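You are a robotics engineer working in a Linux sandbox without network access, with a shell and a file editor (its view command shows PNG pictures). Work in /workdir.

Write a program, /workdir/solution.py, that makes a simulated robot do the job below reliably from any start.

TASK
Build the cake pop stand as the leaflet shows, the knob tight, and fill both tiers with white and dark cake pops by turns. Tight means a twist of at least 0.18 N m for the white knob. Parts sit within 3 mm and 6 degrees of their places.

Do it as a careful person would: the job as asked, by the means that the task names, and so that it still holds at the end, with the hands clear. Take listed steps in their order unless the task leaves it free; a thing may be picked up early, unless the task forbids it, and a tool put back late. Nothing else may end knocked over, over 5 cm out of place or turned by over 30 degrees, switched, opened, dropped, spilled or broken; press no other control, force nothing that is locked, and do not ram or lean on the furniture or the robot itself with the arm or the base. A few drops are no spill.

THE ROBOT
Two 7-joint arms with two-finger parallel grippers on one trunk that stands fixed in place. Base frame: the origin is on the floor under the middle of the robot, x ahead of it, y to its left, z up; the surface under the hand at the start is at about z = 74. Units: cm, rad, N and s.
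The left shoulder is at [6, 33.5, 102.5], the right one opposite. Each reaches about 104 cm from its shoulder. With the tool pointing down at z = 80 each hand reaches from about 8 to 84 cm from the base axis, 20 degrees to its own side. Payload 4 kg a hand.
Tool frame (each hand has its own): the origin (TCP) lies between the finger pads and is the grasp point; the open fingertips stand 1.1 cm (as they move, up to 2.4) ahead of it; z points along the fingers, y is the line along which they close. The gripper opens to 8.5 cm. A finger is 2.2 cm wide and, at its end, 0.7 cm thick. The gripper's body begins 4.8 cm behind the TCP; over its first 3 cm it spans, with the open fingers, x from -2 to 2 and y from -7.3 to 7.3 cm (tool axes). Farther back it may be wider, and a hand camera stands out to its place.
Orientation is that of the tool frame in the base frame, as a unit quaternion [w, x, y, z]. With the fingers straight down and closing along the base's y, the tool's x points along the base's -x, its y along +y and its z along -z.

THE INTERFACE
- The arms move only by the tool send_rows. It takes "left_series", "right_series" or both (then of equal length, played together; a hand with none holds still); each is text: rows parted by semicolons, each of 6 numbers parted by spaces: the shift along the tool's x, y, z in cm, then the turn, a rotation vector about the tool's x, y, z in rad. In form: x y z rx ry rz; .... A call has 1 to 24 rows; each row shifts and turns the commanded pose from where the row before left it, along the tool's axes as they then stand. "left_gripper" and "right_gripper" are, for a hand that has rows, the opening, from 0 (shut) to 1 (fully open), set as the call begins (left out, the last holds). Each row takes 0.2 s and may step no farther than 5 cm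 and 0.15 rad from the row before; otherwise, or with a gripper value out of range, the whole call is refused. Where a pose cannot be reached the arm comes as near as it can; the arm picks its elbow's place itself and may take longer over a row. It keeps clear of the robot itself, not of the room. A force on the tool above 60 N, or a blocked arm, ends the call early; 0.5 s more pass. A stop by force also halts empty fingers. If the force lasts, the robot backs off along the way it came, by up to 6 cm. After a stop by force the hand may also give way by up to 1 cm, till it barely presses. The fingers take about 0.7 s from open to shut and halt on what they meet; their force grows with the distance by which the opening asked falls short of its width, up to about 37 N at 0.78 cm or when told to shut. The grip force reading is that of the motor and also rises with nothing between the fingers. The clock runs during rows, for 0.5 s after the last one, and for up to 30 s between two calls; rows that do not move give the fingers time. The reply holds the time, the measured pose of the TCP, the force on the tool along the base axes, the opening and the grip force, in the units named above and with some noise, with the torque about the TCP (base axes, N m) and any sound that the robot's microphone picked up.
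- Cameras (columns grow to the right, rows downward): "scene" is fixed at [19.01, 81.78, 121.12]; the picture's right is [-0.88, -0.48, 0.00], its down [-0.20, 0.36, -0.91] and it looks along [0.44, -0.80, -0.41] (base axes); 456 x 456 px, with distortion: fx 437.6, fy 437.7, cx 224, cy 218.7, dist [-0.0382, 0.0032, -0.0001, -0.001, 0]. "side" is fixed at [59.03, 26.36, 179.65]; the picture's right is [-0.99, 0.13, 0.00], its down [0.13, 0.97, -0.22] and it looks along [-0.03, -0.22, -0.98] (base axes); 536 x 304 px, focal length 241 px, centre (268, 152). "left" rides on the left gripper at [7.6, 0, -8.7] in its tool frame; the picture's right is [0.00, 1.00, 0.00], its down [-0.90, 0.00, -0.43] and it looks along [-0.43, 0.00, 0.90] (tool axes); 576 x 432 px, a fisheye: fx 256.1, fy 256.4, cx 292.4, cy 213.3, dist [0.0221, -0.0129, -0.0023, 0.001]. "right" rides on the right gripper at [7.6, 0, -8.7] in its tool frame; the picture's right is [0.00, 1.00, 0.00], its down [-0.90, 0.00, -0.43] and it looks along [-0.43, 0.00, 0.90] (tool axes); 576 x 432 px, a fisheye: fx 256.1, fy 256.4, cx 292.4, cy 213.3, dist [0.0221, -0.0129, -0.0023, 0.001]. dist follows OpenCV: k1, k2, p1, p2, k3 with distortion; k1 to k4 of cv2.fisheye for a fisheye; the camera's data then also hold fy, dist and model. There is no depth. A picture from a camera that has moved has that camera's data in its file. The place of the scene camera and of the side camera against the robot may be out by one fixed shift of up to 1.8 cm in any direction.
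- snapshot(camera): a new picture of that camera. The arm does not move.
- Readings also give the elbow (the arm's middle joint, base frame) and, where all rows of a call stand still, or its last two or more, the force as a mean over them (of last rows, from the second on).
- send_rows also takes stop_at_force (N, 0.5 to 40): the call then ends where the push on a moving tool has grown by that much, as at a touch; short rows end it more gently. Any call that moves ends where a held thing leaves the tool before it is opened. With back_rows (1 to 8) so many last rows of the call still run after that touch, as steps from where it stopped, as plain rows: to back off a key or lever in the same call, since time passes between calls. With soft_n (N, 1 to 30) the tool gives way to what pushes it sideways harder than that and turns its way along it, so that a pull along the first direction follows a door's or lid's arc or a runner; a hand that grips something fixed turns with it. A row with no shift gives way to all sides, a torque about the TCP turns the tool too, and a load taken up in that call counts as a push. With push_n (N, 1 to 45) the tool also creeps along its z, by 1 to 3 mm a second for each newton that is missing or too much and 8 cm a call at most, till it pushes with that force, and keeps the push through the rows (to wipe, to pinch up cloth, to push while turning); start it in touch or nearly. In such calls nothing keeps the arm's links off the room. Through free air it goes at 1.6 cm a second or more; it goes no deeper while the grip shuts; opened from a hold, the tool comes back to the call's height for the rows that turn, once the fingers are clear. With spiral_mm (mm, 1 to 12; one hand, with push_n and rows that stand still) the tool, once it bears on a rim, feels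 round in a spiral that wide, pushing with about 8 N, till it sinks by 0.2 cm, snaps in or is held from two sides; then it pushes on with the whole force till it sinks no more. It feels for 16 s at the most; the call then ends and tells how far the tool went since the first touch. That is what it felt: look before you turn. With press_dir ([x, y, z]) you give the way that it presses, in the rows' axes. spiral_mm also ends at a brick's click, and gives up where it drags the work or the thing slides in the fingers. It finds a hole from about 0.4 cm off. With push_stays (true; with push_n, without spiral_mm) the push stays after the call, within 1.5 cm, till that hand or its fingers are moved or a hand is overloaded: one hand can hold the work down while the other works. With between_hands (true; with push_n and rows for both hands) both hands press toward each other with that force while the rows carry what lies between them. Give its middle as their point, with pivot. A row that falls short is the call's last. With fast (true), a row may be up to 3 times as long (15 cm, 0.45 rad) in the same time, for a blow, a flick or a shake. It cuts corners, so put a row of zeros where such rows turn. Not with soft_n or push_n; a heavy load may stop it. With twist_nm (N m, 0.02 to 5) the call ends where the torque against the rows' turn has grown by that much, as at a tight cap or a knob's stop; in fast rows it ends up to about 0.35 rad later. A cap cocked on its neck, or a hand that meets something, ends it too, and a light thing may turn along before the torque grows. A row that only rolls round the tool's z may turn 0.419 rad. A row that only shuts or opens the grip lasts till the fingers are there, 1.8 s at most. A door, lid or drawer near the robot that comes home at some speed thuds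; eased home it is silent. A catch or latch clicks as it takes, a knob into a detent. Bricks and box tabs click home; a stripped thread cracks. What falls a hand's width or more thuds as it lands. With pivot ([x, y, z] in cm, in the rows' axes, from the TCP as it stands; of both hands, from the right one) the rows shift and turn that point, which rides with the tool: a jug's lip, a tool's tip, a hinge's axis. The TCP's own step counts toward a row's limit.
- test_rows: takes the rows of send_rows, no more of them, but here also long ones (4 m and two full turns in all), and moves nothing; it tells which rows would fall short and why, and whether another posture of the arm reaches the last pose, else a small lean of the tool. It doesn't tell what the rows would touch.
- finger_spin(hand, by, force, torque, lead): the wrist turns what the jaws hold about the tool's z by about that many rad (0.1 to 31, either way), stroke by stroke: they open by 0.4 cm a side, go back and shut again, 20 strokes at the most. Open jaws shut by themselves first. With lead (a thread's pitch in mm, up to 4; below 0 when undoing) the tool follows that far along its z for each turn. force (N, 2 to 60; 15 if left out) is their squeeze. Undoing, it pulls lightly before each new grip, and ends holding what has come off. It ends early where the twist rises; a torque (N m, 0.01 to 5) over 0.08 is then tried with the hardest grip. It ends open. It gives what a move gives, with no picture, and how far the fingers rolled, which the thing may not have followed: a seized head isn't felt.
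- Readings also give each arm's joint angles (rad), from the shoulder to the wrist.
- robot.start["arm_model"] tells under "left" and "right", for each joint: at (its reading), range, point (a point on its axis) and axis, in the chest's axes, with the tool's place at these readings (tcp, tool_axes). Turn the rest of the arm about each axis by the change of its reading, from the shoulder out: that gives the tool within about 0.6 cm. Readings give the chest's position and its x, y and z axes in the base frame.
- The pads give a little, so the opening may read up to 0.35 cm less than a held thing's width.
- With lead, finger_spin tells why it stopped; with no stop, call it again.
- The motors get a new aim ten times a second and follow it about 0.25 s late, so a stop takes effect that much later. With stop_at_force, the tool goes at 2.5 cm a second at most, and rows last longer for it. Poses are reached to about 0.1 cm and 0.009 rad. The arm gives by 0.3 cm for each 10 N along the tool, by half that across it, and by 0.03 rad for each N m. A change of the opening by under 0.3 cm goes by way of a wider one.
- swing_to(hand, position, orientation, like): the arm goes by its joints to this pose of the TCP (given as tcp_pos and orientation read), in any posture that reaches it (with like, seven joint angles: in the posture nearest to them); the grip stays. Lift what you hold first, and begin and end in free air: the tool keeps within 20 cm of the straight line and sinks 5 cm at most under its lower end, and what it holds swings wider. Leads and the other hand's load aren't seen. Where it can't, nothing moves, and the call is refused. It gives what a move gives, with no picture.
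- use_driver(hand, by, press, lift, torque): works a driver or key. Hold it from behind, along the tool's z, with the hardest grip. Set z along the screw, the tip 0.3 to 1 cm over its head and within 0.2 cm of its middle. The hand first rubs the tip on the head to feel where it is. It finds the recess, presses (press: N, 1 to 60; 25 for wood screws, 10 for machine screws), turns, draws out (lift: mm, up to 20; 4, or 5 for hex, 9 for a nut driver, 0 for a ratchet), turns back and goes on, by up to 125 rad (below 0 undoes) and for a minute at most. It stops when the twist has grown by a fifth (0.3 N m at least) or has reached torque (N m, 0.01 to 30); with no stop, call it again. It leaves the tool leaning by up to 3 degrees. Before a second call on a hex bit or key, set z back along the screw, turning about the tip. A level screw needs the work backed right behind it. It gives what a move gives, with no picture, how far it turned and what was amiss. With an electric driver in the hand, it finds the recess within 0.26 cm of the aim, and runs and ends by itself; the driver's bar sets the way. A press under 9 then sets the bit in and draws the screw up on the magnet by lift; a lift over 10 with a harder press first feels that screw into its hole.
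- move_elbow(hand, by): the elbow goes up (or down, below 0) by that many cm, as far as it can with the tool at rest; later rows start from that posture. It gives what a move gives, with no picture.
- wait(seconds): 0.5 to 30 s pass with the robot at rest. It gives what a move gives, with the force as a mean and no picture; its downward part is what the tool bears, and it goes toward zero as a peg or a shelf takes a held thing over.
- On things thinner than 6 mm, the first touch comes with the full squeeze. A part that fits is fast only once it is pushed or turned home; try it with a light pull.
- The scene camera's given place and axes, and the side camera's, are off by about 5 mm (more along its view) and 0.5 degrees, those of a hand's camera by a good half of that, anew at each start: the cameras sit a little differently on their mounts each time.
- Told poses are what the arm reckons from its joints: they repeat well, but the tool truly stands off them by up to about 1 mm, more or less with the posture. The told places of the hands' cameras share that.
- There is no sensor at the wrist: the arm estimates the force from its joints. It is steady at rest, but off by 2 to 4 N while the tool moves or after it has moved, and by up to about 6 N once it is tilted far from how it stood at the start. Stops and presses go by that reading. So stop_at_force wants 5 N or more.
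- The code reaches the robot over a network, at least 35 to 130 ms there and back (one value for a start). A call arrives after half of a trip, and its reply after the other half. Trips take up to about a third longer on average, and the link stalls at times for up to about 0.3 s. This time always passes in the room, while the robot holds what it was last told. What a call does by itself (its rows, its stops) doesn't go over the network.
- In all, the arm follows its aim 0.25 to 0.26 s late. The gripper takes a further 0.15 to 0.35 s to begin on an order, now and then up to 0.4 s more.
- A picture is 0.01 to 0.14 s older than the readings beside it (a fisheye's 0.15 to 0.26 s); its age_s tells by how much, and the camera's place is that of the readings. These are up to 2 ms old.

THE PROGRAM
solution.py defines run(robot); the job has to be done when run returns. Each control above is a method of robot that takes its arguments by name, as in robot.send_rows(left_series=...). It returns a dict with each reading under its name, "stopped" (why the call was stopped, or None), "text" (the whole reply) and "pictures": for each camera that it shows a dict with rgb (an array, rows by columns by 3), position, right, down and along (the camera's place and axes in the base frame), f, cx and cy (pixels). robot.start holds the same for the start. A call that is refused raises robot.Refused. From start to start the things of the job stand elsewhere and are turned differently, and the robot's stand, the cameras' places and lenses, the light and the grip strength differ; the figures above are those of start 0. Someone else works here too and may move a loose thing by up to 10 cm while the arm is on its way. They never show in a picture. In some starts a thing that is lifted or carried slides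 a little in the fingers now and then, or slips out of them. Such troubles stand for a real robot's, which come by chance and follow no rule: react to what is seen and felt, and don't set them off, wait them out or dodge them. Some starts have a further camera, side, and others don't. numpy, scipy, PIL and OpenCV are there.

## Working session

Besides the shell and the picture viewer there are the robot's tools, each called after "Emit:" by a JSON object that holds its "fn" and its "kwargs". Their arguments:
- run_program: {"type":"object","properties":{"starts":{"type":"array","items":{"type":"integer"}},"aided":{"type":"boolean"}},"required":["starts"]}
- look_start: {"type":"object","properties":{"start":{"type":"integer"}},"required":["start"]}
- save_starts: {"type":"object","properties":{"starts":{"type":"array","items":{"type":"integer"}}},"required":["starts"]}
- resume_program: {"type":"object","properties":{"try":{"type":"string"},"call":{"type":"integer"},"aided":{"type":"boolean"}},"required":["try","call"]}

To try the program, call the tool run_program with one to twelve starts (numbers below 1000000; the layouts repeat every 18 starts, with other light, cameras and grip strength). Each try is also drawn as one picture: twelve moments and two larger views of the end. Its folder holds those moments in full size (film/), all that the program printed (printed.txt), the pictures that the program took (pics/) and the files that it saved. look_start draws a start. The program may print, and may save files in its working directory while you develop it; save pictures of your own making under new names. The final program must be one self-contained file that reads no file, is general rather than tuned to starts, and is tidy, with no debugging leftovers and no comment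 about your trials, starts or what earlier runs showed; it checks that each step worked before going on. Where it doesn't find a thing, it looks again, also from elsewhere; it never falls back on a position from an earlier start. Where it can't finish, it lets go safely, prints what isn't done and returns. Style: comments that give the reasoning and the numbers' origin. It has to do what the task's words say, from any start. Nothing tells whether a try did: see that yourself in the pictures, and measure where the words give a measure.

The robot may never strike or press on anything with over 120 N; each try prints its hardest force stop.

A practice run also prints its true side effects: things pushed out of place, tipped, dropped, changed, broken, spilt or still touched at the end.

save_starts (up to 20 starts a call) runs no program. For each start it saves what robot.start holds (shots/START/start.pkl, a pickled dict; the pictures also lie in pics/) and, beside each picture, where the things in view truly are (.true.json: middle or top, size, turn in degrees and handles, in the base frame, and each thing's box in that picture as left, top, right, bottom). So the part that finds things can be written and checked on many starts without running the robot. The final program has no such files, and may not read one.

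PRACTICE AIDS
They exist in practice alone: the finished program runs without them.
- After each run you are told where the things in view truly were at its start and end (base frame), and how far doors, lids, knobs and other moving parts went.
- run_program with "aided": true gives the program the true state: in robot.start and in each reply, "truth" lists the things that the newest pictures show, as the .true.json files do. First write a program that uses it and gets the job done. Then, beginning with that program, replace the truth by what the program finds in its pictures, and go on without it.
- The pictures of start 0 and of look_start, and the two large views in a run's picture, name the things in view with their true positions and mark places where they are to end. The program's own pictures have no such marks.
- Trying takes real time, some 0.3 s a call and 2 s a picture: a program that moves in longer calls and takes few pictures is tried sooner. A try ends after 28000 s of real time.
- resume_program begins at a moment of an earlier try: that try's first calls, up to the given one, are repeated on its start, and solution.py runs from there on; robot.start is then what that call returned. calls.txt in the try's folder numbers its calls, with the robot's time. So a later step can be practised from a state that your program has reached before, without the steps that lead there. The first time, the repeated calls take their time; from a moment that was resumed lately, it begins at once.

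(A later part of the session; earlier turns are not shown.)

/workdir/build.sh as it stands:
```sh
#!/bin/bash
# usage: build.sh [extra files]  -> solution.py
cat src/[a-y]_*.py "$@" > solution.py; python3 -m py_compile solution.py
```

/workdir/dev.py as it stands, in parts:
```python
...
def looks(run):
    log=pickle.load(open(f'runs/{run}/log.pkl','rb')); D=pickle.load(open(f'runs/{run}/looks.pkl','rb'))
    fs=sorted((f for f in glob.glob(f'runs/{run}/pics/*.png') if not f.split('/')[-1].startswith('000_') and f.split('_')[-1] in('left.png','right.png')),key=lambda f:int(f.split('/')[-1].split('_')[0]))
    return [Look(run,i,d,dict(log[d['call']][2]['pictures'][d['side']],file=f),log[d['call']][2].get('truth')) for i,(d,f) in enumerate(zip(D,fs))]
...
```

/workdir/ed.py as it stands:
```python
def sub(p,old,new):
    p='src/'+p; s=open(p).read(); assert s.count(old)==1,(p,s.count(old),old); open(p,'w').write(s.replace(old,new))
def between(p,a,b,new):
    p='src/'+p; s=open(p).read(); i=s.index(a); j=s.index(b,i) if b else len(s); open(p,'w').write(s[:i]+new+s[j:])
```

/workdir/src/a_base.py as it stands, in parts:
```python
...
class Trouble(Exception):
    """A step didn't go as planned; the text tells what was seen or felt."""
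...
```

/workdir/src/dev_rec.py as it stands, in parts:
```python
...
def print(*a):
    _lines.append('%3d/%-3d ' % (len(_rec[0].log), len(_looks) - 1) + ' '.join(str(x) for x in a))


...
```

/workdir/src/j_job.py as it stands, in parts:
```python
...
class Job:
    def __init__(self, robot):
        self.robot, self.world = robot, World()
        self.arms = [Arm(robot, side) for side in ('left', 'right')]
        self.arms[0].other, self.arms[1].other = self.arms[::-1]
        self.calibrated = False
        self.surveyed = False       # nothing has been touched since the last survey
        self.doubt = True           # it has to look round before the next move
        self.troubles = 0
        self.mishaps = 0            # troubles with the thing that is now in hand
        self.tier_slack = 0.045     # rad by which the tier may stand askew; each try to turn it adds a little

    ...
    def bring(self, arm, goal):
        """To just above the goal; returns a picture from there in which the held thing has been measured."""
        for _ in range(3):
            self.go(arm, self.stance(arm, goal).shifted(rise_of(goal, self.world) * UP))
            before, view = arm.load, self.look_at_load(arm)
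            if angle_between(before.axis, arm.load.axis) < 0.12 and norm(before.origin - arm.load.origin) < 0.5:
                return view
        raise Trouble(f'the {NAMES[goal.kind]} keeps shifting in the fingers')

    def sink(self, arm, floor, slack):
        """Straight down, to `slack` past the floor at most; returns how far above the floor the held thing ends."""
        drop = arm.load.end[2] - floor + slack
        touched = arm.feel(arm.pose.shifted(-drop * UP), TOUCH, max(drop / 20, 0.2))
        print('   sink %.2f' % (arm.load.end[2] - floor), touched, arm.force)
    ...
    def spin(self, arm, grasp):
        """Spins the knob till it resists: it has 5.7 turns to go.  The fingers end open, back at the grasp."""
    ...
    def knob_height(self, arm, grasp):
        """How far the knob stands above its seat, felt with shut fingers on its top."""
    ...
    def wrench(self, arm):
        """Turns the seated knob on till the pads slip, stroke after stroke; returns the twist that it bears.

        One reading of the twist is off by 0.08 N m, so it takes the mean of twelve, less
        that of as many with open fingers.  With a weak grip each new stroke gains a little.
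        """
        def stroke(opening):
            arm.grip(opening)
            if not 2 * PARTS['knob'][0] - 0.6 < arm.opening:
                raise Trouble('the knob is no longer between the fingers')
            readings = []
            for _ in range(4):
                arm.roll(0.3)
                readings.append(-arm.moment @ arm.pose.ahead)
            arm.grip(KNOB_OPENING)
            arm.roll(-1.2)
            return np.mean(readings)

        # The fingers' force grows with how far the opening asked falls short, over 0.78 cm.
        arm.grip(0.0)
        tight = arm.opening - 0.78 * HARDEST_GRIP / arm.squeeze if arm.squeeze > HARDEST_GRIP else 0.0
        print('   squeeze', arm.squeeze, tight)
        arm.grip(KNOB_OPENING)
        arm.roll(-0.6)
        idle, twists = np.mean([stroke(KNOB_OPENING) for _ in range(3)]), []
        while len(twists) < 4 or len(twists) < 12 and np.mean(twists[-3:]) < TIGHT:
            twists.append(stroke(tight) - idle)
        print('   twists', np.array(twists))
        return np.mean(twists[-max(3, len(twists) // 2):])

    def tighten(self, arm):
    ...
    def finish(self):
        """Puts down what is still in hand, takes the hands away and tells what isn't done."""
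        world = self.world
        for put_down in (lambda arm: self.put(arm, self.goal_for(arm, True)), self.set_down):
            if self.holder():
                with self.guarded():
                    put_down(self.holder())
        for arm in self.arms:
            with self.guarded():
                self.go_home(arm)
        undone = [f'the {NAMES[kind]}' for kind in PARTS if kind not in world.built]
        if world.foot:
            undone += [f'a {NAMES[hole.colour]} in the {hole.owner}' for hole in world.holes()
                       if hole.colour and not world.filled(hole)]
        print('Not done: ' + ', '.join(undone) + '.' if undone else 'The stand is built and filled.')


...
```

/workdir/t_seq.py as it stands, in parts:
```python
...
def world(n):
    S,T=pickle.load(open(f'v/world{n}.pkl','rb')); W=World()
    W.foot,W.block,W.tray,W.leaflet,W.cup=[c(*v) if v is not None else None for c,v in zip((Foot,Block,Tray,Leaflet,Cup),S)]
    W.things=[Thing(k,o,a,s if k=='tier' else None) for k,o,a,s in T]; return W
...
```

```bash
cd /workdir && cat src/i_plan.py
```

```text
# ------------------------------------------------------------------ planning

# Ways to take a thing in ever tighter places: how far above the usual place the fingers stay
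# (as a share of the grip's depth) and how far to the side of it, how much wider than the
# thing they open, and what that costs in safety.  The last suits straight walls alone.
STYLES = np.array([(0.0, 0.0, 1.8, 0.0), (0.27, 0.0, 1.8, 0.3), (0.27, 0.0, 0.8, 1.2), (0.27, 0.5, 0.9, 2.0),
                   (0.27, -0.5, 0.9, 2.0), (0.5, 0.0, 0.8, 2.2), (1.1, 0.0, 1.2, 4.0)])
HOVER = 6.0         # from here the camera checks a thing before the fingers go round it
RELEASE = 1.0       # the fingers let go by this much
RELAY_COST = 3.0    # of setting a thing down on the way, to take it anew


class Holds:
    """Ways for a thing to sit in the fingers: its origin and its frame in the tool's axes.

    The fingers close on `width`, `depth` behind their tips and `along` the thing's axis.
    The axis is pitched from the tool's z toward the camera, and yawed toward a finger.
    """

    def __init__(self, width, depth, alongs, pitches, yaws=(0,)):
        along, pitch, yaw = np.array(list(itertools.product(alongs, np.radians(pitches), np.radians(yaws)))).T
        aims = np.column_stack([np.cos(yaw) * np.sin(pitch), np.sin(yaw), np.cos(yaw) * np.cos(pitch)])
        self.width, self.depth, self.frames = width, depth, shortest_turn(UP, aims)
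        self.origins = (fingertip(width) - depth) * UP - along[:, None] * aims
        self.costs = np.minimum(pitch ** 2 * np.where(pitch < 0, 1.5, 1), 2.5) + 2 * yaw ** 2

    @classmethod
    def of(cls, arm):
        """The one hold that an arm has."""
        holds = cls(arm.width, 0, [0], [0])
        holds.origins, holds.frames = arm.held.origin[None], arm.held.frame[None]
        return holds

    def poses(self, thing, count):
        """The tool's poses for each hold, in `count` even steps round the thing's axis."""
        spins = turn(np.multiply.outer(np.arange(count) * TAU / count, UP))
        axes = thing.frame @ spins @ np.swapaxes(self.frames, 1, 2)[:, None]
        return Pose(thing.origin - np.einsum('hsij,hj->hsi', axes, self.origins), axes)


PITCHES = (0, 15, 30, 45, 60, -15, -30, -45, -60)
# The hub is only 2 cm high and the collar 1.2 cm.  A stick that is pitched away from the
# camera by 15 to 60 degrees hides behind its ball; one that lies is 82 degrees from plumb.
HOLDS = {'column': Holds(3.0, 1.1, [1.2], PITCHES + (90,)), 'tier': Holds(2.8, 1.1, [0.6], PITCHES),
         'collar': Holds(2.2, 0.5, [0.4], PITCHES + (90,)), 'knob': Holds(2.9, 1.1, [1.3], PITCHES + (90, 135))}
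HOLDS['white'] = HOLDS['dark'] = Holds(
    2 * BALL_RADIUS, 1.1, [0], (0, 15, 30, 42, 54, 66, 82, 100, -10, -66, -82, -100, -115, -130),
    (0, 20, -20, 40, -40, 55, -55))
# Where there is no room for the fingers beside its ball, a pop is fetched out by its stick.
STICK_HOLDS = Holds(2 * STICK_RADIUS, 0.7, [3.2, 4.5, 6.5], (67, 82, 97, 112, -67, -82, -97, -112, -127))


def unease(poses, boxes, obstacles):
    """The cost of coming near things: slight at 1 cm, and infinite within what the cameras may err by."""
    if not len(poses):
        return np.zeros(0)
    gaps = gripper_gaps(poses, boxes, obstacles)
    return np.where(gaps < 0.12, np.inf, 4 * np.exp(-abs(gaps) / 0.3)).sum(1)


def jaws(width, spare):
    """All that the fingers sweep as they shut on a thing."""
    tip = fingertip(width)
    swept = [[-PAD_HALF_WIDTH, -(width + spare) / 2, tip - 3.75], [PAD_HALF_WIDTH, (width + spare) / 2, tip]]
    return np.concatenate([gripper_boxes(width + spare), [swept]])


class Bulk:
    """What of a thing the fingers have to keep off: the tier's disc, and a pop's stick or its ball."""

    def __init__(self, thing, holds):
        self.thing = thing
        if holds is STICK_HOLDS:
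            self.spheres = beads(thing.origin, BALL_RADIUS)
        elif thing.is_pop:
            self.spheres = beads(thing.at(np.geomspace(1.7, STICK_LENGTH, 16)), STICK_RADIUS)
        else:
            self.spheres = beads([])

    def gap(self, points):
        if self.thing.kind != 'tier':
            return np.full(points.shape[:-1], np.inf)
        start, *size = self.thing.cylinders()[1]
        return cylinder_gap(points, self.thing.at(start), self.thing.axis, *size)

    def beads(self):
        return self.spheres


def rise_of(thing, world):
    """How far a thing has to move straight up or down to be free of its place."""
    hole = world.hole_of(thing)
    if hole:
        return hole.depth + 1.8
    return ROD_TOP + 1.4 - thing.end[2] if world.on_rod(thing) else 2.5


def view_gaps(poses, tips, obstacles):
    """How near anything comes to the camera's line of sight to the tip of a pop that the hand holds plumb."""
    line = tips + np.arange(2, 16)[:, None, None] * unit(poses.camera - tips)
    gaps = [thing.gap(line) for thing in obstacles if isinstance(thing, Thing)]
    gaps.append(norm(line - tips - STICK_LENGTH * UP) - BALL_RADIUS)
    gaps.append(box_gaps(poses.to_tool(line.swapaxes(0, 1)), finger_boxes(2 * BALL_RADIUS)).T)
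    return np.min(gaps, (0, 1))


def as_let_go(thing):
    """A thing that is to lie is let go level and 0.2 cm over the table, which leaves room for the fingers."""
    return thing if thing.upright else Thing(thing.kind, thing.origin + 0.2 * UP, thing.axis * [1, 1, 0])


class Stances:
    """For each arm and hold, the best pose in which to take a thing where it is, or to leave it there."""

    def __init__(self, world, arms, thing, holds, taking, without=()):
        self.arms, self.thing, self.holds, self.rise = arms, thing, holds, rise_of(thing, world)
        self.obstacles, self.hole = world.obstacles(thing, *without), world.hole_of(thing)
        poses = holds.poses(thing if taking else as_let_go(thing), 4 if thing.kind == 'tier' and not taking else 24)
        stops = poses, poses.backed(HOVER if taking else 4.0), poses.shifted(self.rise * UP)
        costs = np.array([np.max([arm.strain(stop) for stop in stops], 0) for arm in arms])
        # Beyond 70 degrees of lean the forearm, which isn't modelled, would come too low.
        lean = angle_between(poses.ahead, -UP)
        costs += np.where(lean > np.radians(70), np.inf, 0.5 * lean ** 2)
        if thing.kind == 'knob' and world.on_rod(thing):
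            # To be spun it has to sit along the tool's axis, with the last joint in the middle of
            # its range, and the other hand has to be able to hold the foot.
            costs += [np.where(lean > 0.25, np.inf, arm.posture(poses)[3] ** 2 + pressing_pose(world, arm.other)[1])
                      for arm in arms]
        alive = np.isfinite(costs).any(0)
        crowding, self.styles = np.full(alive.shape, np.inf), np.zeros(alive.shape, int)
        crowding[alive], self.styles[alive] = (self.taking if taking else self.leaving)(poses[alive])
        costs += crowding
        self.poses, self.spins, self.costs = poses, costs.argmin(-1), costs.min(-1)

    def taking(self, poses):
        thing, width = self.thing, self.holds.width
        best, styles = np.full(len(poses), np.inf), np.zeros(len(poses), int)
        for style, (_, _, spare, extra) in enumerate(STYLES[:-1] if thing.is_pop else STYLES):
            styled = self.styled(poses, style)
            cost = np.where(best > extra + 0.5, extra, np.inf)
            # Most poses fail at the table, which is quick to test.
            for boxes, obstacles in ((jaws(width, spare), self.obstacles[:1]), (jaws(width, spare), self.obstacles[1:]),
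                                     (gripper_boxes(width), [Bulk(thing, self.holds)])):
                alive = np.isfinite(cost)
                cost[alive] += unease(styled[alive], boxes, obstacles)
            styles[cost < best], best = style, np.minimum(best, cost)
        return self.with_way_in(best, poses), styles

    def leaving(self, poses):
        costs = unease(poses, gripper_boxes(self.holds.width + RELEASE), self.obstacles)
        if self.hole and len(poses):
            # The camera should see the stick meet its hole.
            costs += 4 * ramp(view_gaps(poses.shifted(self.hole.depth * UP), self.hole.mouth, self.obstacles), 0.9, 0.2)
        return self.with_way_in(costs, poses), 0

    def with_way_in(self, costs, poses):
        """The costs, raised where the way in or out is tighter than the place itself."""
        for passing in (poses.backed(3.0), poses.backed(HOVER), *(poses.shifted(s * self.rise * UP) for s in (0.5, 1))):
            alive = np.isfinite(costs)
            costs[alive] = np.maximum(costs[alive], unease(passing[alive], gripper_boxes(self.holds.width), self.obstacles))
        return costs

    def styled(self, poses, style):
        higher, aside = STYLES[style, :2]
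        return poses.shifted(higher * self.holds.depth * UP + aside * poses.axes[..., 0])

    def pose(self, arm, hold):
        """The pose, and how much wider than the thing the fingers open."""
        index = hold, self.spins[arm, hold]
        return self.styled(self.poses[index], self.styles[index]), STYLES[self.styles[index], 2]


class Move:
    """The best way to take a thing from one place to another in one hold."""

    def __init__(self, source, target):
        costs = source.costs + target.costs + source.holds.costs
        arm, hold = np.unravel_index(costs.argmin(), costs.shape)
        self.arm, self.cost, self.thing, self.goal = source.arms[arm], costs.min(), source.thing, target.thing
        self.width, (self.pose, self.spare) = source.holds.width, source.pose(arm, hold)
        self.dbg = source.holds.frames[hold][:, 2], source.styles[hold, source.spins[arm, hold]]


def standing_in(hole, colour):
    return Thing(colour, hole.ball)


def free_spots(world, thing):
    """Three places on the table, with room round them and near the robot; the best comes first."""
    spots = np.array(list(itertools.product(range(42, 76, 2), range(-44, 50, 2), [TABLE + 1.0])))
    free = np.minimum.reduce([other.gap(spots) for other in world.obstacles(thing)[1:]])
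    merit = np.minimum(free - 10, 0) - 0.03 * norm(spots - thing.origin) - 0.08 * abs(spots[:, 0] - 55)
    chosen = []
    for spot in spots[np.argsort(-merit)]:
        if len(chosen) < 3 and all(norm(spot - other) > 15 for other in chosen):
            chosen.append(spot)
    return chosen


def rests(world, thing):
    """Where a thing could wait to be taken anew: on the table, or in the block."""
    others = world.obstacles(thing)[1:]
    places = []
    for spot in free_spots(world, thing):
        if not thing.is_pop:
            places.append(Thing(thing.kind, at_height(spot, TABLE + thing.length)))
        # A part that lies the wrong way round, or stands on its head, is turned by way of its side.
        if thing.is_pop or thing.kind != 'tier' and not thing.upright:
            slope = (BALL_RADIUS - STICK_RADIUS) / STICK_LENGTH * thing.is_pop
            places += [Thing(thing.kind, at_height(spot, TABLE + thing.radius) - 2 * way, way - slope * UP)
                       for way in heading(np.radians([-100, -50, 0, 50, 100]))]
    places = [place for place in places if min(other.gap(place.beads()[:, :3]).min() for other in others) > 2]
    spare_holes = [hole for hole in world.holes() if not hole.colour and not world.pop_in(hole)]
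    return places + [standing_in(hole, thing.kind) for hole in spare_holes if thing.is_pop]


def relay(world, arms, source, target):
    """The first move of the best way by a rest, and the cost of both moves."""
    thing, best = source.thing, (None, np.inf)
    places = rests(world, thing)
    by_stick = [Stances(world, arms, thing, STICK_HOLDS, True)] if thing.is_pop else []
    for place in places:
        again = None
        for start in [source] + by_stick * (not world.hole_of(place)):
            if np.min(start.costs + start.holds.costs) + RELAY_COST > best[1]:
                continue
            first = Move(start, Stances(world, arms, place, start.holds, False, [thing]))
            if first.cost + RELAY_COST < best[1]:
                again = again or Stances(world, arms, place, source.holds, True, [thing])
                then = Move(again, target).cost if target else np.min(again.costs + again.holds.costs)
                # A rest from which the goal is still out of reach is better than no move at all.
                best = min(best, (first, first.cost + RELAY_COST + min(then, 30)), key=lambda pair: pair[1])
    return best


def plan(world, arms, things, goal):
    """The next move toward getting one of the things to the goal, or None."""
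    holds = HOLDS[goal.kind]
    target = Stances(world, arms, goal, holds, False, [thing for thing in things if not thing.is_pop])
    if not np.isfinite(target.costs.min()):
        return None
    sources = [Stances(world, arms, thing, holds, True) for thing in things]
    moves = [Move(source, target) for source in sources]
    # Pops that lie about fit few holes directly, so they go first where they do.
    best = min(moves, key=lambda move: move.cost + RELAY_COST * bool(world.hole_of(move.thing)))
    if best.cost < 7:
        return best
    options = [(move, move.cost) for move in moves] + [relay(world, arms, source, target) for source in sources]
    best, cost = min(options, key=lambda pair: pair[1])
    return best if np.isfinite(cost) else None


class Sweep:
    """The room that a hand takes as it spins the knob, with 2.5 cm to spare: its pads, its links and its camera."""
    STEPS = ((SEATS['knob'], 3.7), (SEATS['knob'] + 5.5, 7.3), (SEATS['knob'] + 10.5, 11.0))

    def __init__(self, foot):
        self.foot = foot

    def gap(self, points):
        return np.minimum.reduce([cylinder_gap(points, self.foot.centre(z), UP, radius, 20) for z, radius in self.STEPS]) - 2.5

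    def beads(self):
        return np.vstack([rim(self.foot.centre(z), UP, radius) for z, radius in self.STEPS]) + [0, 0, 0, 2.5]


def pressing_pose(world, arm):
    """Where a shut hand can hold the foot down while the other spins the knob, and the cost of that."""
    # From its own side, so that the forearms stay apart.
    veer, lean, spin = np.radians(list(itertools.product(range(-90, 91, 15), (25, 35, 45, 55), range(0, 360, 15)))).T
    outward = heading(arm.sign * np.radians(105) + veer)
    axes = leaning(np.cross(UP, outward) * lean[:, None], spin)
    # 7.6 cm out is clear of the tier, and far enough in that the push doesn't tip the foot.
    poses = Pose(world.foot.centre(FOOT_TOP) + 7.6 * outward - fingertip(0) * axes[..., 2], axes)
    lowest = poses.to_room(np.vstack([box_corners(box) for box in finger_boxes(0.0)]))[..., 2].min(1)
    poses = poses.shifted((FOOT_TOP - lowest)[:, None] * UP)
    # The pads' flat end bears better than a corner.
    costs = arm.strain(poses) + arm.strain(poses.backed(HOVER)) + veer ** 2 + 2 * abs(axes[:, 2, 1]) + 4 * (lean - 0.7) ** 2
    knobs = [thing for thing in world.things if thing.kind == 'knob']
    for passing in (poses, poses.backed(HOVER)):
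        for obstacles in ([Sweep(world.foot)], world.obstacles(world.foot, *knobs)):
            alive = np.isfinite(costs)
            costs[alive] += unease(passing[alive], gripper_boxes(0.0), obstacles)
    return poses[costs.argmin()], costs.min()


class OtherHand:
    """The hand that isn't moving, as an obstacle."""

    def __init__(self, arm):
        self.pose, self.boxes = arm.pose, gripper_boxes(arm.opening)

    def gap(self, points):
        local = (points - self.pose.tcp) @ self.pose.axes
        return box_gaps(local, self.boxes)

    def beads(self):
        return beads(self.pose.to_room(np.vstack([box_edges(box, 4.0) for box in self.boxes[-5:]])))


class Clutter:
    """The layer over the table in which someone may have moved things."""

    def gap(self, points):
        return points[..., 2] - (CUP_TOP - 1.5)

    def beads(self):
        return beads([])


def route(arm, goal, obstacles):
    """Legs of a free path to a pose: up, across and down, no higher than need be."""
    boxes = gripper_boxes(arm.opening)

    def gaps(*legs):
        return np.min([gripper_gaps(arm.within_reach(leg), boxes, obstacles, arm.held).min(0) for leg in legs], 0)

    # The way out and the way in may be as tight as the ends are, and want 1 cm to spare where they can have it.
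    ends = gaps(arm.pose[None], goal[None])

    def lack(*legs):
        return max(np.max(np.minimum(ends, 1.0) - 0.1 - gaps(*legs)), 0)

    def from_under(pose):
        """A leaning hand may have to back out from under something before it can rise."""
        best, least = pose, lack(glide(pose, pose.shifted(14 * UP)))
        for backed in (pose.backed(distance) for distance in (2, 4, 7)):
            shortfall = lack(glide(pose, backed), glide(backed, backed.shifted(14 * UP))) if least else 0
            if shortfall < least - 0.05:
                best, least = backed, shortfall
        return best

    def excess(legs):
        return max(arm.shares(arm.within_reach(leg)).max() for leg in legs) - most_share

    def ways(height):
        """Straight across; or plumb, which keeps the wrist from flipping through straight and from its limit."""
        def lifted(pose, most=np.inf):
            return pose.shifted(np.clip(height - pose.tcp[2], 0, most) * UP)

        yield lifted(start), lifted(end)
        yield lifted(start, 12), lifted(start).plumb(), lifted(end).plumb(), lifted(end, 12)

    def crossing(a, b):
        # The wrist has to turn the way that keeps its last joint in range.
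        return min((glide(a, b, turns) for turns in (0, 1, -1)), key=lambda leg: abs(np.unwrap(arm.posture(leg)[3])).max())

    start, end = from_under(arm.pose), from_under(goal)
    most_share = max(1.1, arm.shares(arm.pose).max(), arm.shares(goal).max())
    options = []
    for height in np.arange(min(start.tcp[2], end.tcp[2], 112), 114, 2.5):
        for stops in ways(height):
            up, over, down = glide(start, stops[0]), list(map(crossing, stops, stops[1:])), glide(stops[-1], end)
            # The quick way across wants 2.5 cm to spare.
            spare, hard = gaps(*over).min(), np.clip(excess([up, *over, down]), 0, 1)
            if not arm.held and norm((end.tcp - start.tcp)[:2]) > 8:
                spare = min(spare, max(min(gripper_gaps(leg, boxes, [Clutter()]).min() for leg in over), 2.0))
            options.append((max(lack(up, down), 0.2 * (2.5 - spare)) + 0.4 * hard,
                            [glide(arm.pose, start), up, *over, down, glide(end, goal)]))
            if not hard:
                break
        if options[-1][0] <= 0:
            break
    legs = min(options, key=lambda option: option[0])[1]
    if np.any(gaps(*legs) < np.minimum(ends - 0.15, 0.1)):
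        raise Trouble(f'there is no free way for the {arm.side} hand')
    return [arm.within_reach(leg) for leg in legs if leg[0].misses(leg[-1], 0.02, 0.002) or len(leg) > 2]
```

```bash
cd /workdir && cat src/h_arm.py src/dev_rec.py dev.py; cat src/c_view.py
```

```text
# ------------------------------------------------------------------ the arms

# From robot.start['arm_model']: three joints meet in the shoulder and three in the wrist.
SHOULDER = np.array([6.0, 33.5, 102.5])
UPPER_ARM, FOREARM, HAND = 42.07, 31.44, 31.0
STRETCH = 71.3          # shoulder to wrist; the elbow is then still bent by half a radian
EASY_JOINTS = [0.0, 0.2, 0.0, 1.7, 0.0, 1.25, 0.0]      # elbow up, fingers down, no joint near a limit


class Pose:
    """One or many poses of a tool: the TCP, and the tool's axes as columns."""

    def __init__(self, tcp, axes):
        self.tcp, self.ahead = np.broadcast_arrays(np.array(tcp, float), np.asarray(axes)[..., 2])
        self.axes = np.broadcast_to(axes, self.tcp.shape + (3,))

    def __getitem__(self, index):
        return Pose(self.tcp[index], self.axes[index])

    def __len__(self):
        return len(self.tcp)

    def shifted(self, shift):
        return Pose(self.tcp + shift, self.axes)

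    def backed(self, distance):
        return self.shifted(-distance * self.ahead)

    def turned(self, rotation, centre):
        return Pose(centre + rotation @ (self.tcp - centre), rotation @ self.axes)

    def plumb(self):
        return self.turned(shortest_turn(self.ahead, -UP), self.tcp)

    @property
    def camera(self):
        return self.tcp + self.axes @ CAMERA_PLACE

    def to_room(self, points):
        return self.tcp[..., None, :] + points @ np.swapaxes(self.axes, -1, -2)

    def to_tool(self, points):
        return (points - self.tcp[..., None, :]) @ self.axes

    def misses(self, other, distance, angle):
        return norm(self.tcp - other.tcp) > distance or norm(turn_vector(self.axes.T @ other.axes)) > angle


def leaning(lean, spin):
    """Tool axes: fingers down and spun about the vertical, then tipped by the rotation vector lean."""
    return turn(lean) @ turn(np.multiply.outer(spin, UP)) @ DOWN


def glide(a, b, extra_turns=0):
    """Poses from a to b, 1.2 cm or 0.045 rad apart: close enough not to skip over a stick."""
    leans = [shortest_turn(-UP, pose.ahead) for pose in (a, b)]
    spin, end_spin = (bearing(-lean.T @ pose.axes[:, 0]) for lean, pose in zip(leans, (a, b)))
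    lean, end_lean = turn_vector(leans)
    whirl = wrap(end_spin - spin) + extra_turns * TAU
    count = int(max(norm(b.tcp - a.tcp) / 1.2, (norm(end_lean - lean) + abs(whirl)) / 0.045)) + 2
    return Pose(np.linspace(a.tcp, b.tcp, count),
                leaning(np.linspace(lean, end_lean, count), np.linspace(spin, spin + whirl, count)))


class Arm:
    def __init__(self, robot, side):
        self.robot, self.side = robot, side
        self.sign = 1 if side == 'left' else -1
        self.shoulder = SHOULDER * [1, self.sign, 1]
        # At home the hand is beside the work and its camera on the far side, which puts
        # the last joint in the middle of its range.
        self.home = Pose([40.0, 51.0 * self.sign, 105.0], leaning(np.zeros(3), np.pi))
        self.other, self.mount = None, np.zeros(6)
        self.held, self.width = None, 0.0       # the thing in the fingers, in the tool's axes, and how wide it is
        self.aim, self.shunned = None, []       # the last pose it went for, and those where something failed
        self.take(robot.start)

    def take(self, reply):
        def read(name):
            return reply[f'{self.side}_{name}']

        self.pose = Pose(read('tcp_pos'), Rotation.from_quat(np.roll(read('orientation'), -1)).as_matrix())
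        self.opening, self.squeeze = read('grip_width'), read('grasp_force')
        self.joints = np.array(read('joint angles'))
        self.force, self.moment = np.array(read('wrist_force')), np.array(read('moment'))
        stopped = reply.get('stopped')
        if self.held and (self.opening < self.width - 0.8 or 'left the tool' in (stopped or '')):
            kind, self.held = self.held.kind, None
            raise Trouble(f'the {NAMES[kind]} has left the {self.side} hand')
        return stopped

    @property
    def load(self):
        """The held thing, in the room's axes."""
        return self.held.moved(self.pose.axes, self.pose.tcp)

    @load.setter
    def load(self, thing):
        self.held = thing.moved(self.pose.axes.T, -self.pose.tcp @ self.pose.axes)

    def posture(self, poses):
        """The wrist's place and its three joint angles, with the elbow up as the arm likes it."""
        wrist = poses.tcp - HAND * poses.ahead
        way, stretch = unit(wrist - self.shoulder), norm(wrist - self.shoulder)[..., None]
        along = (UPPER_ARM ** 2 - FOREARM ** 2 + stretch ** 2) / (2 * stretch)
        rise = np.sqrt(np.maximum(UPPER_ARM ** 2 - along ** 2, 1))
        fore = unit((stretch - along) * way - rise * unit(UP - way * way[..., 2:]))
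        elbow_axis, bend_axis = unit(np.cross(UP, way)), unit(np.cross(fore, poses.ahead))

        def angle(a, b, about):
            return self.sign * np.arctan2(dot(np.cross(a, b), about), dot(a, b))

        return (wrist, angle(elbow_axis, bend_axis, fore), angle_between(fore, poses.ahead),
                angle(bend_axis, -poses.axes[..., 1], poses.ahead))

    def shares(self, poses):
        """For each of the arm's limits: 0 where it is far off, and 1 at the limit."""
        wrist, roll, bend, twist = self.posture(poses)
        stretch = norm(wrist - self.shoulder)
        # Each with the value up to which it is easy, and its limit.  The limits stay 0.15
        # to 0.3 rad inside the joints' ranges, away from the straight wrist, where the arm
        # loses a freedom, from the trunk and from the other hand's home.
        limits = [(stretch, 66, STRETCH), (stretch, 42, 34), (wrist[..., 0], 32, 24),
                  (self.sign * wrist[..., 1], -12, -32), (self.sign * poses.tcp[..., 1], -22, -36),
                  (abs(roll), 1.0, 1.8), (bend, 0.7, 0.35), (bend, 1.6, 1.9), (abs(twist), 1.8, 2.8)]
        return np.array([np.maximum((value - easy) / (limit - easy), 0) for value, easy, limit in limits])

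    def strain(self, poses):
        """0 where the arm is at ease, about 1 near a limit, and infinite beyond."""
        shares = self.shares(poses)
        # Poses within some 3 cm and 25 degrees of a failed one count as hard.
        likeness = [np.exp(np.einsum('...ij,ij', poses.axes, pose.axes) / 0.2 - 15 - (norm(poses.tcp - pose.tcp) / 3) ** 2)
                    for pose in self.shunned]
        return np.where(shares > 1, np.inf, shares ** 2).sum(0) + 2 * sum(likeness)

    def within_reach(self, poses):
        """The poses, drawn level toward the shoulder where they are too far from it."""
        way = poses.tcp - HAND * poses.ahead - self.shoulder
        level = way * [1, 1, 0]
        excess = norm(level) - np.sqrt((STRETCH + 0.3) ** 2 - way[..., 2] ** 2)
        return poses.shifted(-unit(level) * np.maximum(excess, 0)[..., None])

    def rows(self, poses, pace):
        """Rows through these poses, of at most `pace` cm and 0.14 rad."""
        rows, last = [], self.pose
        for pose in poses:
            spin = turn_vector(last.axes.T @ pose.axes)
            count = int(max(norm(pose.tcp - last.tcp) / pace, norm(spin) / 0.14)) + 1
            for i in range(count):
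                axes = last.axes @ turn(spin * i / count)
                rows.append([*(pose.tcp - last.tcp) @ axes / count, *spin / count])
            last = pose
        return rows

    def series(self, rows):
        return {f'{self.side}_series': ';'.join(' '.join(f'{value:.5f}' for value in row) for row in rows)}

    def send(self, rows, **options):
        """Returns why the arm stopped early, or None."""
        for first in range(0, len(rows), 24):
            stopped = self.take(self.robot.send_rows(**self.series(rows[first:first + 24]), **options))
            if stopped:
                return stopped

    def follow(self, poses, pace=4.0):
        """Through free air.  Two still rows let the arm settle before a picture."""
        stopped = self.send(self.rows(poses, pace) + still(2))
        if stopped:
            raise Trouble(f'the {self.side} arm was stopped: {stopped}')

    def feel(self, pose, force, pace=0.4):
        """Slowly to a pose; tells whether a touch stopped it."""
        return bool(self.send(self.rows([pose], pace), stop_at_force=force))

    def grip(self, opening):
        self.send(still(2), **{f'{self.side}_gripper': opening / OPEN})

    def roll(self, angle, **options):
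        """About the tool's z, in the longest rows that are allowed for that."""
        count = int(abs(angle) / 0.4) + 1
        return self.send([[0, 0, 0, 0, 0, angle / count]] * count + still(1), **options)

    def let_go(self, opening):
        self.held = None
        self.grip(opening)

    def aimed(self, goal):
        """The pose, turned least from the present one, that brings the held thing to the goal."""
        load = self.load
        rotation = shortest_turn(load.axis, goal.axis)
        if load.kind == 'tier':
            rotation = turn(UP * wrap(bearing(goal.spoke) - bearing(rotation @ load.spoke), TAU / 4)) @ rotation
        return Pose(goal.origin - rotation @ (load.origin - self.pose.tcp), rotation @ self.pose.axes)

    def tip_at(self, point):
        """The pose that holds a pop plumb with its tip at a point."""
        return self.aimed(Thing(self.held.kind, point + STICK_LENGTH * UP))

    @property
    def overhang(self):
        """How far a held thing reaches beyond the fingertips."""
        return max(self.held.beads()[:, 2].max() - 2, 0) if self.held else 0

    def swing_home(self):
        """By the joints, which also undoes a wound-up wrist or a flipped shoulder."""
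        position = self.home.tcp + self.overhang / 2 * UP
        orientation = np.roll(Rotation.from_matrix(np.array(self.home.axes)).as_quat(), 1)
        self.take(self.robot.swing_to(hand=self.side, position=position.tolist(), orientation=orientation.tolist(),
                                      like=EASY_JOINTS))

    def look(self):
        picture = self.robot.snapshot(camera=self.side)['pictures'][self.side]
        return View(picture, self.side, self.pose.tcp, self.opening, self.mount)


def still(count):
    return [[0.0] * 6] * count


class Recorder:
    """Development only: logs every call and reply (without the pixels)."""
    def __init__(self, robot):
        self._robot = robot
        self.start = robot.start
        self.Refused = robot.Refused
        self.log = [('start', {}, self._slim(robot.start))]
        self.t = 0

    @staticmethod
    def _slim(r):
        out = dict(r)
        out['pictures'] = {c: {k: v for k, v in p.items() if k != 'rgb'} for c, p in r['pictures'].items()}
        return out

    def __getattr__(self, name):
        def call(**kw):
            try:
                r = getattr(self._robot, name)(**kw)
            except self.Refused as e:
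                self.log.append((name, kw, str(e)))
                raise
            self.log.append((name, kw, self._slim(r)))
            self.t = r.get('t', self.t)
            import time; self.log[-1][2]['wall'] = time.time()
            return r
        return call


_run, _print, _lines, _rec, _looks, _look, _init = run, print, [], [], [], Arm.look, Job.__init__


def print(*a):
    _lines.append('%3d/%-3d ' % (len(_rec[0].log), len(_looks) - 1) + ' '.join(str(x) for x in a))


def _plain(t):
    return t and (t.kind, t.origin.copy(), t.axis.copy(), t.spoke.copy())


def _job_init(self, robot):
    _rec.append(self)
    _init(self, robot)


def _arm_look(self):
    import sys
    view, w, f = _look(self), _rec[1].world, sys._getframe(1)
    slabs = {n: getattr(w, n) and getattr(w, n).values.copy() for n in ('foot', 'block', 'tray', 'leaflet', 'cup')}
    about = {n: _plain(v) for n, v in f.f_locals.items() if isinstance(v, Thing)}
    _looks.append(dict(call=len(_rec[0].log) - 1, side=self.side, tcp=self.pose.tcp.copy(), axes=self.pose.axes.copy(), opening=self.opening,
                       mount=self.mount.copy(), held=_plain(self.held), width=self.width, slabs=slabs, things=[_plain(t) for t in w.things], built=list(w.built),
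                       tier_turn=w.tier_turn, caller=f.f_code.co_name + '<' + f.f_back.f_code.co_name, about=about))
    return view


Arm.look, Job.__init__ = _arm_look, _job_init


def run(robot):
    import pickle, traceback
    rec = Recorder(robot); _rec.append(rec)
    np.set_printoptions(precision=2, suppress=True, linewidth=200)
    try:
        _run(rec)
    except Exception:
        _lines.append(traceback.format_exc()); _print(_lines[-1][-300:])
    finally:
        pickle.dump(rec.log, open('log.pkl', 'wb'))
        pickle.dump(_looks, open('looks.pkl', 'wb'))
        open('dev.txt', 'w').write('\n'.join(_lines) + '\n')
        _print('\n'.join(l for l in _lines if l[8:9] not in ' ' and ' -> ' not in l and not l.startswith('Traceback'))[-700:])
import sys,glob,warnings,time; sys.path.insert(0,'/workdir')
from data import *
for f in sorted(glob.glob('/workdir/src/[a-y]_*.py')): exec(compile(open(f).read(),f,'exec'))
np.set_printoptions(precision=2,suppress=True,linewidth=200)
def views_of(run,mounts=None,told=False):
    out=[]; T={}
    for sd,p,r,t in shots(run):
        v=View(p,sd,r[sd+'_tcp_pos'],r[sd+'_grip_width'],np.zeros(6) if mounts is None else mounts[sd]); v.rgb=p['rgb']; v.pic=p; v.truth=t
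        if told: v.tcp=np.array(p['position'])-v.tool@CAMERA_PLACE; v.set_mount(np.zeros(6) if mounts is None else mounts[sd])
        out.append(v)
        for x in t or []: T[(x['name'],tuple(np.round(np.array(x['centre'])/2)))]=x
    return out,list(T.values())
def named(T,n): return [t for t in T if n in t['name']]
def draw(v,edges,sc=3,box=None,gamma=0.7):
    im=cv2.resize((255*(v.rgb/255.)**gamma).astype(np.uint8),None,fx=sc,fy=sc,interpolation=cv2.INTER_CUBIC)
    for e in edges:
        for u in v.project(e.points if hasattr(e,'points') else np.asarray(e).reshape(-1,3)): cv2.circle(im,tuple(int(round(((x+.5)*sc-.5)*4)) for x in u),4,(0,255,0),-1,cv2.LINE_AA,2)
    if box is not None: l,t,r,b=[int(x*sc) for x in box]; im=np.pad(im,((600,600),(600,600),(0,0)))[t+600:b+600,l+600:r+600]
    return im
def save(ims,cols,name='v/f.png'):
    h=max(i.shape[0] for i in ims); w=max(i.shape[1] for i in ims); W=np.zeros((h*((len(ims)+cols-1)//cols),w*cols,3),np.uint8)
    for k,i in enumerate(ims): W[k//cols*h:k//cols*h+i.shape[0],k%cols*w:k%cols*w+i.shape[1]]=i
    Image.fromarray(W).save(name)
class Look:
    """One recorded look: view(), world, arm (pose, held, load), about (Things among the caller's locals), truth."""
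    def __init__(s,run,i,d,pic,truth):
        s.run,s.i,s.d,s.pic,s.truth,s.caller=run,i,d,pic,truth,d['caller']
        s.about={k:Thing(*v) for k,v in d['about'].items()}
        w=s.world=World()
        for n,c in dict(foot=Foot,block=Block,tray=Tray,leaflet=Leaflet,cup=Cup).items():
            if d['slabs'][n] is not None: setattr(w,n,c(*d['slabs'][n]))
        w.things=[Thing(*t) for t in d['things']]; w.built=d['built']; w.tier_turn=d['tier_turn']
        a=s.arm=Arm.__new__(Arm); a.side=d['side']; a.sign=1 if a.side=='left' else -1; a.shoulder=SHOULDER*[1,a.sign,1]
        a.pose=Pose(d['tcp'],d['axes']); a.opening=d['opening']; a.width=d['width']; a.mount=d['mount']; a.held=d['held'] and Thing(*d['held'])
    def view(s,mount=None):
        p=dict(s.pic); p['rgb']=np.array(Image.open(p['file']).convert('RGB'))
        v=View(p,s.d['side'],s.d['tcp'],s.d['opening'],s.d['mount'] if mount is None else mount); v.rgb=p['rgb']; return v
def looks(run):
    log=pickle.load(open(f'runs/{run}/log.pkl','rb')); D=pickle.load(open(f'runs/{run}/looks.pkl','rb'))
    fs=sorted((f for f in glob.glob(f'runs/{run}/pics/*.png') if not f.split('/')[-1].startswith('000_') and f.split('_')[-1] in('left.png','right.png')),key=lambda f:int(f.split('/')[-1].split('_')[0]))
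    return [Look(run,i,d,dict(log[d['call']][2]['pictures'][d['side']],file=f),log[d['call']][2].get('truth')) for i,(d,f) in enumerate(zip(D,fs))]
def shown(edges): return [e.points[e.shown] for e in edges if e.shown.any()]
def crop(v,p,edges=(),r=50,sc=4):
    u=v.project(np.asarray(p,float)); return draw(v,edges,sc,(u[0]-r,u[1]-r,u[0]+r,u[1]+r))[:2*r*sc,:2*r*sc]


# ------------------------------------------------------------------ pictures

LIGHT, WARM, YELLOW, SOLID, NOT_WOOD = range(5)
ANY = (LIGHT, WARM)     # for an edge whose background isn't known


def disc_kernel(size):
    return cv2.getStructuringElement(cv2.MORPH_ELLIPSE, (size, size))


class View:
    """A hand camera's picture, in channels that don't depend on exposure or colour cast.

    LIGHT is 1 on the table.  WARM, log(red / blue), ignores shade: 0 on the table and on
    white parts, 0.2 on white chocolate, 0.65 on wood.  YELLOW is high on brass alone.
    SOLID is LIGHT without thin bright lines, such as the icing on a dark pop.
    """

    def __init__(self, picture, side, tcp, opening, mount):
        self.side, self.tcp, self.opening = side, np.array(tcp, float), opening
        told = np.array([picture['right'], picture['down'], picture['along']], float).T
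        self.tool = turn(turn_vector(told @ CAMERA_AXES.T))
        self.focal = np.array([picture['f'], picture.get('fy', picture['f'])])
        self.centre = np.array([picture['cx'], picture['cy']])
        self.dist = np.array(picture['dist'], float)
        rgb = cv2.GaussianBlur(np.asarray(picture['rgb'], np.float32), (0, 0), 0.7)
        self.size, self.ball_maps = rgb.shape[:2], None
        self.set_mount(mount)
        rgb = (rgb + 2) / (self.table_colour(rgb) + 2)
        red, green, blue = np.moveaxis(np.log(cv2.GaussianBlur(rgb, (0, 0), 0.6)), -1, 0)
        self.channels = [np.float32(c) for c in (rgb.mean(-1), red - blue, 2 * green - red - blue)]
        self.channels.append(cv2.morphologyEx(self.channels[LIGHT], cv2.MORPH_OPEN, disc_kernel(9)))

    def set_mount(self, mount):
        """mount: the camera's shift and turn, in tool axes, from its nominal place."""
        self.position = self.tcp + self.tool @ (CAMERA_PLACE + mount[:3])
        self.axes = self.tool @ turn(mount[3:]) @ CAMERA_AXES
        # The lens's image circle ends about 1.1 rad off its axis.
        self.inside = np.zeros(self.size, np.uint8)
        cv2.circle(self.inside, tuple(int(c) for c in self.centre), int(1.07 * self.focal[0]), 1, -1)
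        self.inside[:2] = self.inside[-2:] = 0
        self.free = self.inside.copy()
        for box in finger_boxes(self.opening):
            self.hide(self.from_tool(box_edges(box, 1.0)))

    def table_colour(self, rgb):
        """The table is the least warm of the bright surfaces."""
        pixels = rgb[self.free > 0][::7]
        pixels = pixels[pixels.sum(1) >= np.percentile(pixels.sum(1), 65)]
        warmth = np.log((pixels[:, 0] + 2) / (pixels[:, 2] + 2))
        return np.median(pixels[warmth < np.percentile(warmth, 25) + 0.06], axis=0)

    def mark_wood(self, point):
        """Makes NOT_WOOD: 0 where it looks like the wood round a point, 1 where it clearly doesn't."""
        light, warm = (self.read(channel, point + level_patch(1.5, 0.15)) for channel in (LIGHT, WARM))
        wooden = warm > 0.4
        if wooden.sum() < 20:
            return False
        unlike = np.hypot((self.channels[WARM] - np.median(warm[wooden])) / 0.4,
                          np.log(self.channels[LIGHT] / np.median(light[wooden])) / 0.6)
        self.channels[NOT_WOOD:] = [np.float32(np.minimum(unlike, 1))]
        return True

    def hide(self, points):
        """Takes the hull of these points, and 3 px round it, out of the usable picture."""
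        hull = cv2.convexHull(np.int32(self.project(points).round()))
        cv2.fillConvexPoly(self.free, hull, 0)
        cv2.polylines(self.free, [hull], True, 0, 6)

    def from_tool(self, points):
        return self.tcp + points @ self.tool.T

    def project(self, points):
        q = (points - self.position) @ self.axes
        off = np.hypot(q[..., 0], q[..., 1]) + 1e-9
        angle = np.minimum(np.arctan2(off, q[..., 2]), 1.4)
        a2, k = angle * angle, self.dist
        scale = angle * (1 + a2 * (k[0] + a2 * (k[1] + a2 * (k[2] + a2 * k[3])))) / off
        return q[..., :2] * scale[..., None] * self.focal + self.centre

    def lookup(self, image, pixels, how=cv2.INTER_LINEAR):
        # cv2.remap takes maps of under 32767 rows and columns.
        flat = np.float32(pixels).reshape(-1, 2)
        padded = np.pad(flat, ((0, -len(flat) % 256 or 256), (0, 0))).reshape(-1, 256, 2)
        values = cv2.remap(image, padded, None, how, borderMode=cv2.BORDER_REPLICATE)
        return values.ravel()[:len(flat)].reshape(pixels.shape[:-1])

    def read(self, channel, points):
        """The channel where these points of the room appear; NaN where they can't be seen."""
        pixels = self.project(points)
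        seen = self.lookup(self.free, pixels, cv2.INTER_NEAREST)
        return np.where(seen, self.lookup(self.channels[channel], pixels), np.nan)

    def sees(self, points):
        return self.lookup(self.free, self.project(points), cv2.INTER_NEAREST) > 0


class Edge:
    """Points of an outline, with the way along it and the way out of the thing.

    sign tells whether the channel is higher inside (1), lower (-1) or either (0).
    """

    def __init__(self, points, along, outward, channel, sign):
        self.points, self.along, self.outward = np.broadcast_arrays(points, along, outward)
        self.channel, self.sign = channel, sign
        self.shown = np.ones(len(self.points), bool)

    def facing(self, view):
        """Where the wall under this edge faces the camera."""
        return np.sum(self.outward * (view.position - self.points), -1) > 0

    def only(self, shown):
        self.shown = self.shown & shown
        return self


def circle(centre, axis, radius, count, channel, sign):
    first, second = across(axis)
    angle = (np.arange(count)[:, None] + 0.5) * TAU / count
    outward = np.cos(angle) * first + np.sin(angle) * second
    return Edge(centre + radius * outward, np.cross(axis, outward), outward, channel, sign)


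def line(a, b, outward, count, channel, sign):
    return Edge(np.linspace(a, b, count), unit(b - a), outward, channel, sign)


def ball_outline(centre, radius, view, count, channel, sign):
    sight = centre - view.position
    share = (radius / norm(sight)) ** 2
    return circle(centre - share * sight, unit(sight), radius * np.sqrt(1 - share), count, channel, sign)


def flanks(a, b, radius, view, count, channel, sign):
    """The two straight outlines of a cylinder from a to b."""
    axis = unit(b - a)
    toward = view.position - a
    toward = toward - axis * (toward @ axis)
    share = min(radius / norm(toward), 0.99)
    sideways = np.cross(axis, unit(toward)) * np.sqrt(1 - share ** 2)
    outwards = [unit(toward) * share + sign_ * sideways for sign_ in (1, -1)]
    return [line(a + radius * out, b + radius * out, out, count, channel, sign) for out in outwards]


def find_steps(view, edge, reach, mask):
    """Looks across an edge, reach pixels to each side, for the nearest strong step.

    Returns the pixels found, the normals there, which points are in view and how clear
    each step is, from 0 to 1.
    """
    pixels = view.project(edge.points)
    along = unit(view.project(edge.points + 0.01 * edge.along) - pixels)
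    normal = along[:, ::-1] * [1, -1]
    outward = view.project(edge.points + 0.01 * edge.outward) - pixels
    normal *= np.where(np.sum(normal * outward, -1) < 0, -1, 1)[:, None]
    offsets = np.arange(-reach - 1.5, reach + 1.6, 0.5)
    track = pixels[:, None] + offsets[:, None] * normal[:, None]
    tracks = track + np.array([-1, 0, 1])[:, None, None, None] * along[:, None]
    profiles = np.array([view.lookup(view.channels[i], tracks).mean(0) for i in np.atleast_1d(edge.channel)])
    slopes = (profiles[..., :-4] - profiles[..., 4:]) / 2
    slope = slopes[0] * edge.sign if edge.sign else np.linalg.norm(slopes, axis=0)
    offsets = offsets[2:-2]
    before, here, after = slope[:, :-2], slope[:, 1:-1], slope[:, 2:]
    merit = np.where((here >= before) & (here > after), here, 0) * np.exp(-0.5 * (offsets[1:-1] / reach) ** 2)
    rows, best = np.arange(len(pixels)), merit.argmax(1)
    before, here, after = before[rows, best], here[rows, best], after[rows, best]
    shift = offsets[1:-1][best] + 0.25 * (before - after) / np.minimum(before - 2 * here + after, -1e-6)
    seen = edge.shown & view.lookup(mask, track[:, [2, -3]], cv2.INTER_NEAREST).all(1)
    # Grain makes slopes of up to about 0.008 a pixel.
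    clarity = seen * (merit[rows, best] > 0) * ramp(here, 0.006, 0.025)
    return pixels + shift[:, None] * normal, normal, seen, clarity


class Fit:
    """Moves a thing's outline onto the steps in the pictures.

    outline(values, view) gives the thing's edges; spread tells how far each value may be
    off its start.  Blur and shade push all steps in or out alike, by about `swell` pixels.
    Afterwards: values, seen (points in view) and support (the share of them that lie
    within 1.2 px of a step).
    """

    def __init__(self, views, outline, start, spread, reaches=(6, 4, 2.5, 2), on_gripper=False, swell=0.5):
        start, spread = np.array(start, float), np.array(spread, float)
        state, width = np.zeros(len(start) + 1), np.append(spread, swell)

        def pixels(values):
            return np.concatenate([view.project(np.concatenate([e.points for e in outline(values, view)]))
                                   for view in views])

        for reach in reaches:
            values = start + state[:-1] * spread
            steps = [find_steps(view, edge, reach, view.inside if on_gripper else view.free)
                     for view in views for edge in outline(values, view)]
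            target, normal, seen, clarity = (np.concatenate(part) for part in zip(*steps))
            now = pixels(values)
            gap = np.sum((target - now) * normal, -1)
            slopes = [np.sum((pixels(values + nudge) - now) * normal, -1) / 1e-3 for nudge in np.diag(spread * 1e-3)]
            jacobian = np.stack(slopes + [np.full(len(gap), width[-1])], -1)
            gap += jacobian[:, :-1] @ state[:-1]
            for scale in np.geomspace(reach / 2, max(reach / 4, 0.5), 8):
                weight = clarity / (1 + ((gap - jacobian @ state) / scale) ** 2) ** 2
                weighted = jacobian.T * weight
                state = np.linalg.solve(weighted @ jacobian + np.eye(len(state)), weighted @ gap)
        self.values = start + state[:-1] * spread
        self.error = np.sqrt(np.diag(np.linalg.inv(weighted @ jacobian + np.eye(len(state)))))[:-1] * spread
        self.swell = state[-1] * width[-1]
        self.misses = np.where(clarity, gap - jacobian @ state, np.nan)[seen]
        self.seen = int(seen.sum())
        self.support = np.sum(clarity * (abs(gap - jacobian @ state) < 1.2)) / max(self.seen, 1)


def pad_outline(view, opening):
    """The pads' outline against the table.

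    Their edges are rounded, so it lies 0.13 to 0.19 cm inside the corners of a sharp box.
    """
    inner, tip, side = 0.985 * opening / 2, fingertip(opening) - 0.185, 0.966
    outer = inner + 0.83
    lines = [([-side, inner, tip - 3.3], [-side, inner, tip - 0.5], [0, -1, 0], 14),
             ([-0.6, inner, tip], [0.6, inner, tip], [0, -1, 0], 8),
             ([side, inner + 0.2, tip], [side, outer - 0.15, tip], [0, 0, 1], 6),
             ([side, outer, tip - 0.15], [side, outer, tip - 0.6], [0, 1, 0], 4)]
    return [line(view.from_tool(mirror * a), view.from_tool(mirror * b), view.tool @ (mirror * out), count, LIGHT, -1)
            for mirror in np.array([[1, 1, 1], [1, -1, 1]]) for a, b, out, count in lines]


def fit_mount(views):
    """Where a hand's camera truly sits, from the pads in pictures taken with the nominal mount."""
    def outline(mount, view):
        # To a camera that is off, the pads seem off the other way.
        back = view.tool @ turn(-mount[3:]) @ view.tool.T
        nominal = view.from_tool(CAMERA_PLACE)
        edges = pad_outline(view, round(2 * view.opening) / 2)
        for edge in edges:
            edge.points = nominal + (edge.points - nominal - view.tool @ mount[:3]) @ back.T
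        return edges

    # A shift of 1 cm moves the pads by 20 px, too far for one fit: it begins from several sides.
    starts = [np.array([x, y, 0, 0, 0, 0]) for x in (-0.6, 0, 0.6) for y in (-0.4, 0.4)]
    fits = [Fit(views, outline, start, [0.5] * 3 + [0.005] * 3, (12, 8, 4, 2.5, 2), True) for start in starts]
    return max(fits, key=lambda fit: fit.support)
```

```bash
cd /workdir && cat > /tmp/e1.py <<'EOF'
from ed import *
sub('j_job.py', """            for _ in range(3):
                self.spin(arm, grasp)
                if self.knob_height(arm, grasp) < 0.35:
                    twist = self.wrench(arm)
                    print(f'The knob bears a twist of {twist:.2f} N m.')
                    # A knob that runs free takes about 0.05 N m.
                    if twist > 0.12:
                        break
            else:
                raise Trouble('the knob does not get down and tight')
""", """            for _ in range(3):
                self.spin(arm, grasp)
                height = self.knob_height(arm, grasp)
                if height < 0.15:       # the wrench's strokes make up for that much
                    break
            if height > 0.35:
                raise Trouble('the knob binds before it is down')
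            self.twist = self.wrench(arm)
            print(f'The knob bears a twist of about {self.twist:.2f} N m.')
""")
sub('j_job.py', "        return np.mean(twists[-max(3, len(twists) // 2):])\n", "        return np.mean(twists)\n")
sub('j_job.py', "        self.tier_slack = 0.045 ", "        self.twist = 0.0            # N m that the knob was felt to bear\n        self.tier_slack = 0.045 ")
sub('j_job.py', """        if world.foot:
            undone +=""", """        # A knob that runs free reads about 0.05 N m.
        if 'knob' in world.built and self.twist < 0.08:
            undone.append('the knob may not be tight')
        if world.foot:
            undone +=""")
EOF
PYTHONPATH=. python3 /tmp/e1.py && ./build.sh src/dev_rec.py && ls runs | tail -5; grep -n "/2[3-7] " runs/018_68/dev.txt | head -20; python3 - <<'EOF'
import sys; sys.path.insert(0,'/workdir')
from dev import *
L=looks('018_68')
for i in (24,25,26,27):
    l=L[i]; print(i,l.caller,[(t['name'],t['centre']) for t in (l.truth or []) if 'collar' in t['name']], {k:v.origin for k,v in l.about.items()})
EOF
```

```text
017_start75
018_start63
018_start64
018_start68
018_start72grep: runs/018_68/dev.txt: No such file or directory
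Traceback (most recent call last):
  File "<stdin>", line 3, in <module>
  File "/workdir/dev.py", line 39, in looks
    log=pickle.load(open(f'runs/{run}/log.pkl','rb')); D=pickle.load(open(f'runs/{run}/looks.pkl','rb'))
                    ~~~~^^^^^^^^^^^^^^^^^^^^^^^^^^^^
FileNotFoundError: [Errno 2] No such file or directory: 'runs/018_68/log.pkl'
```

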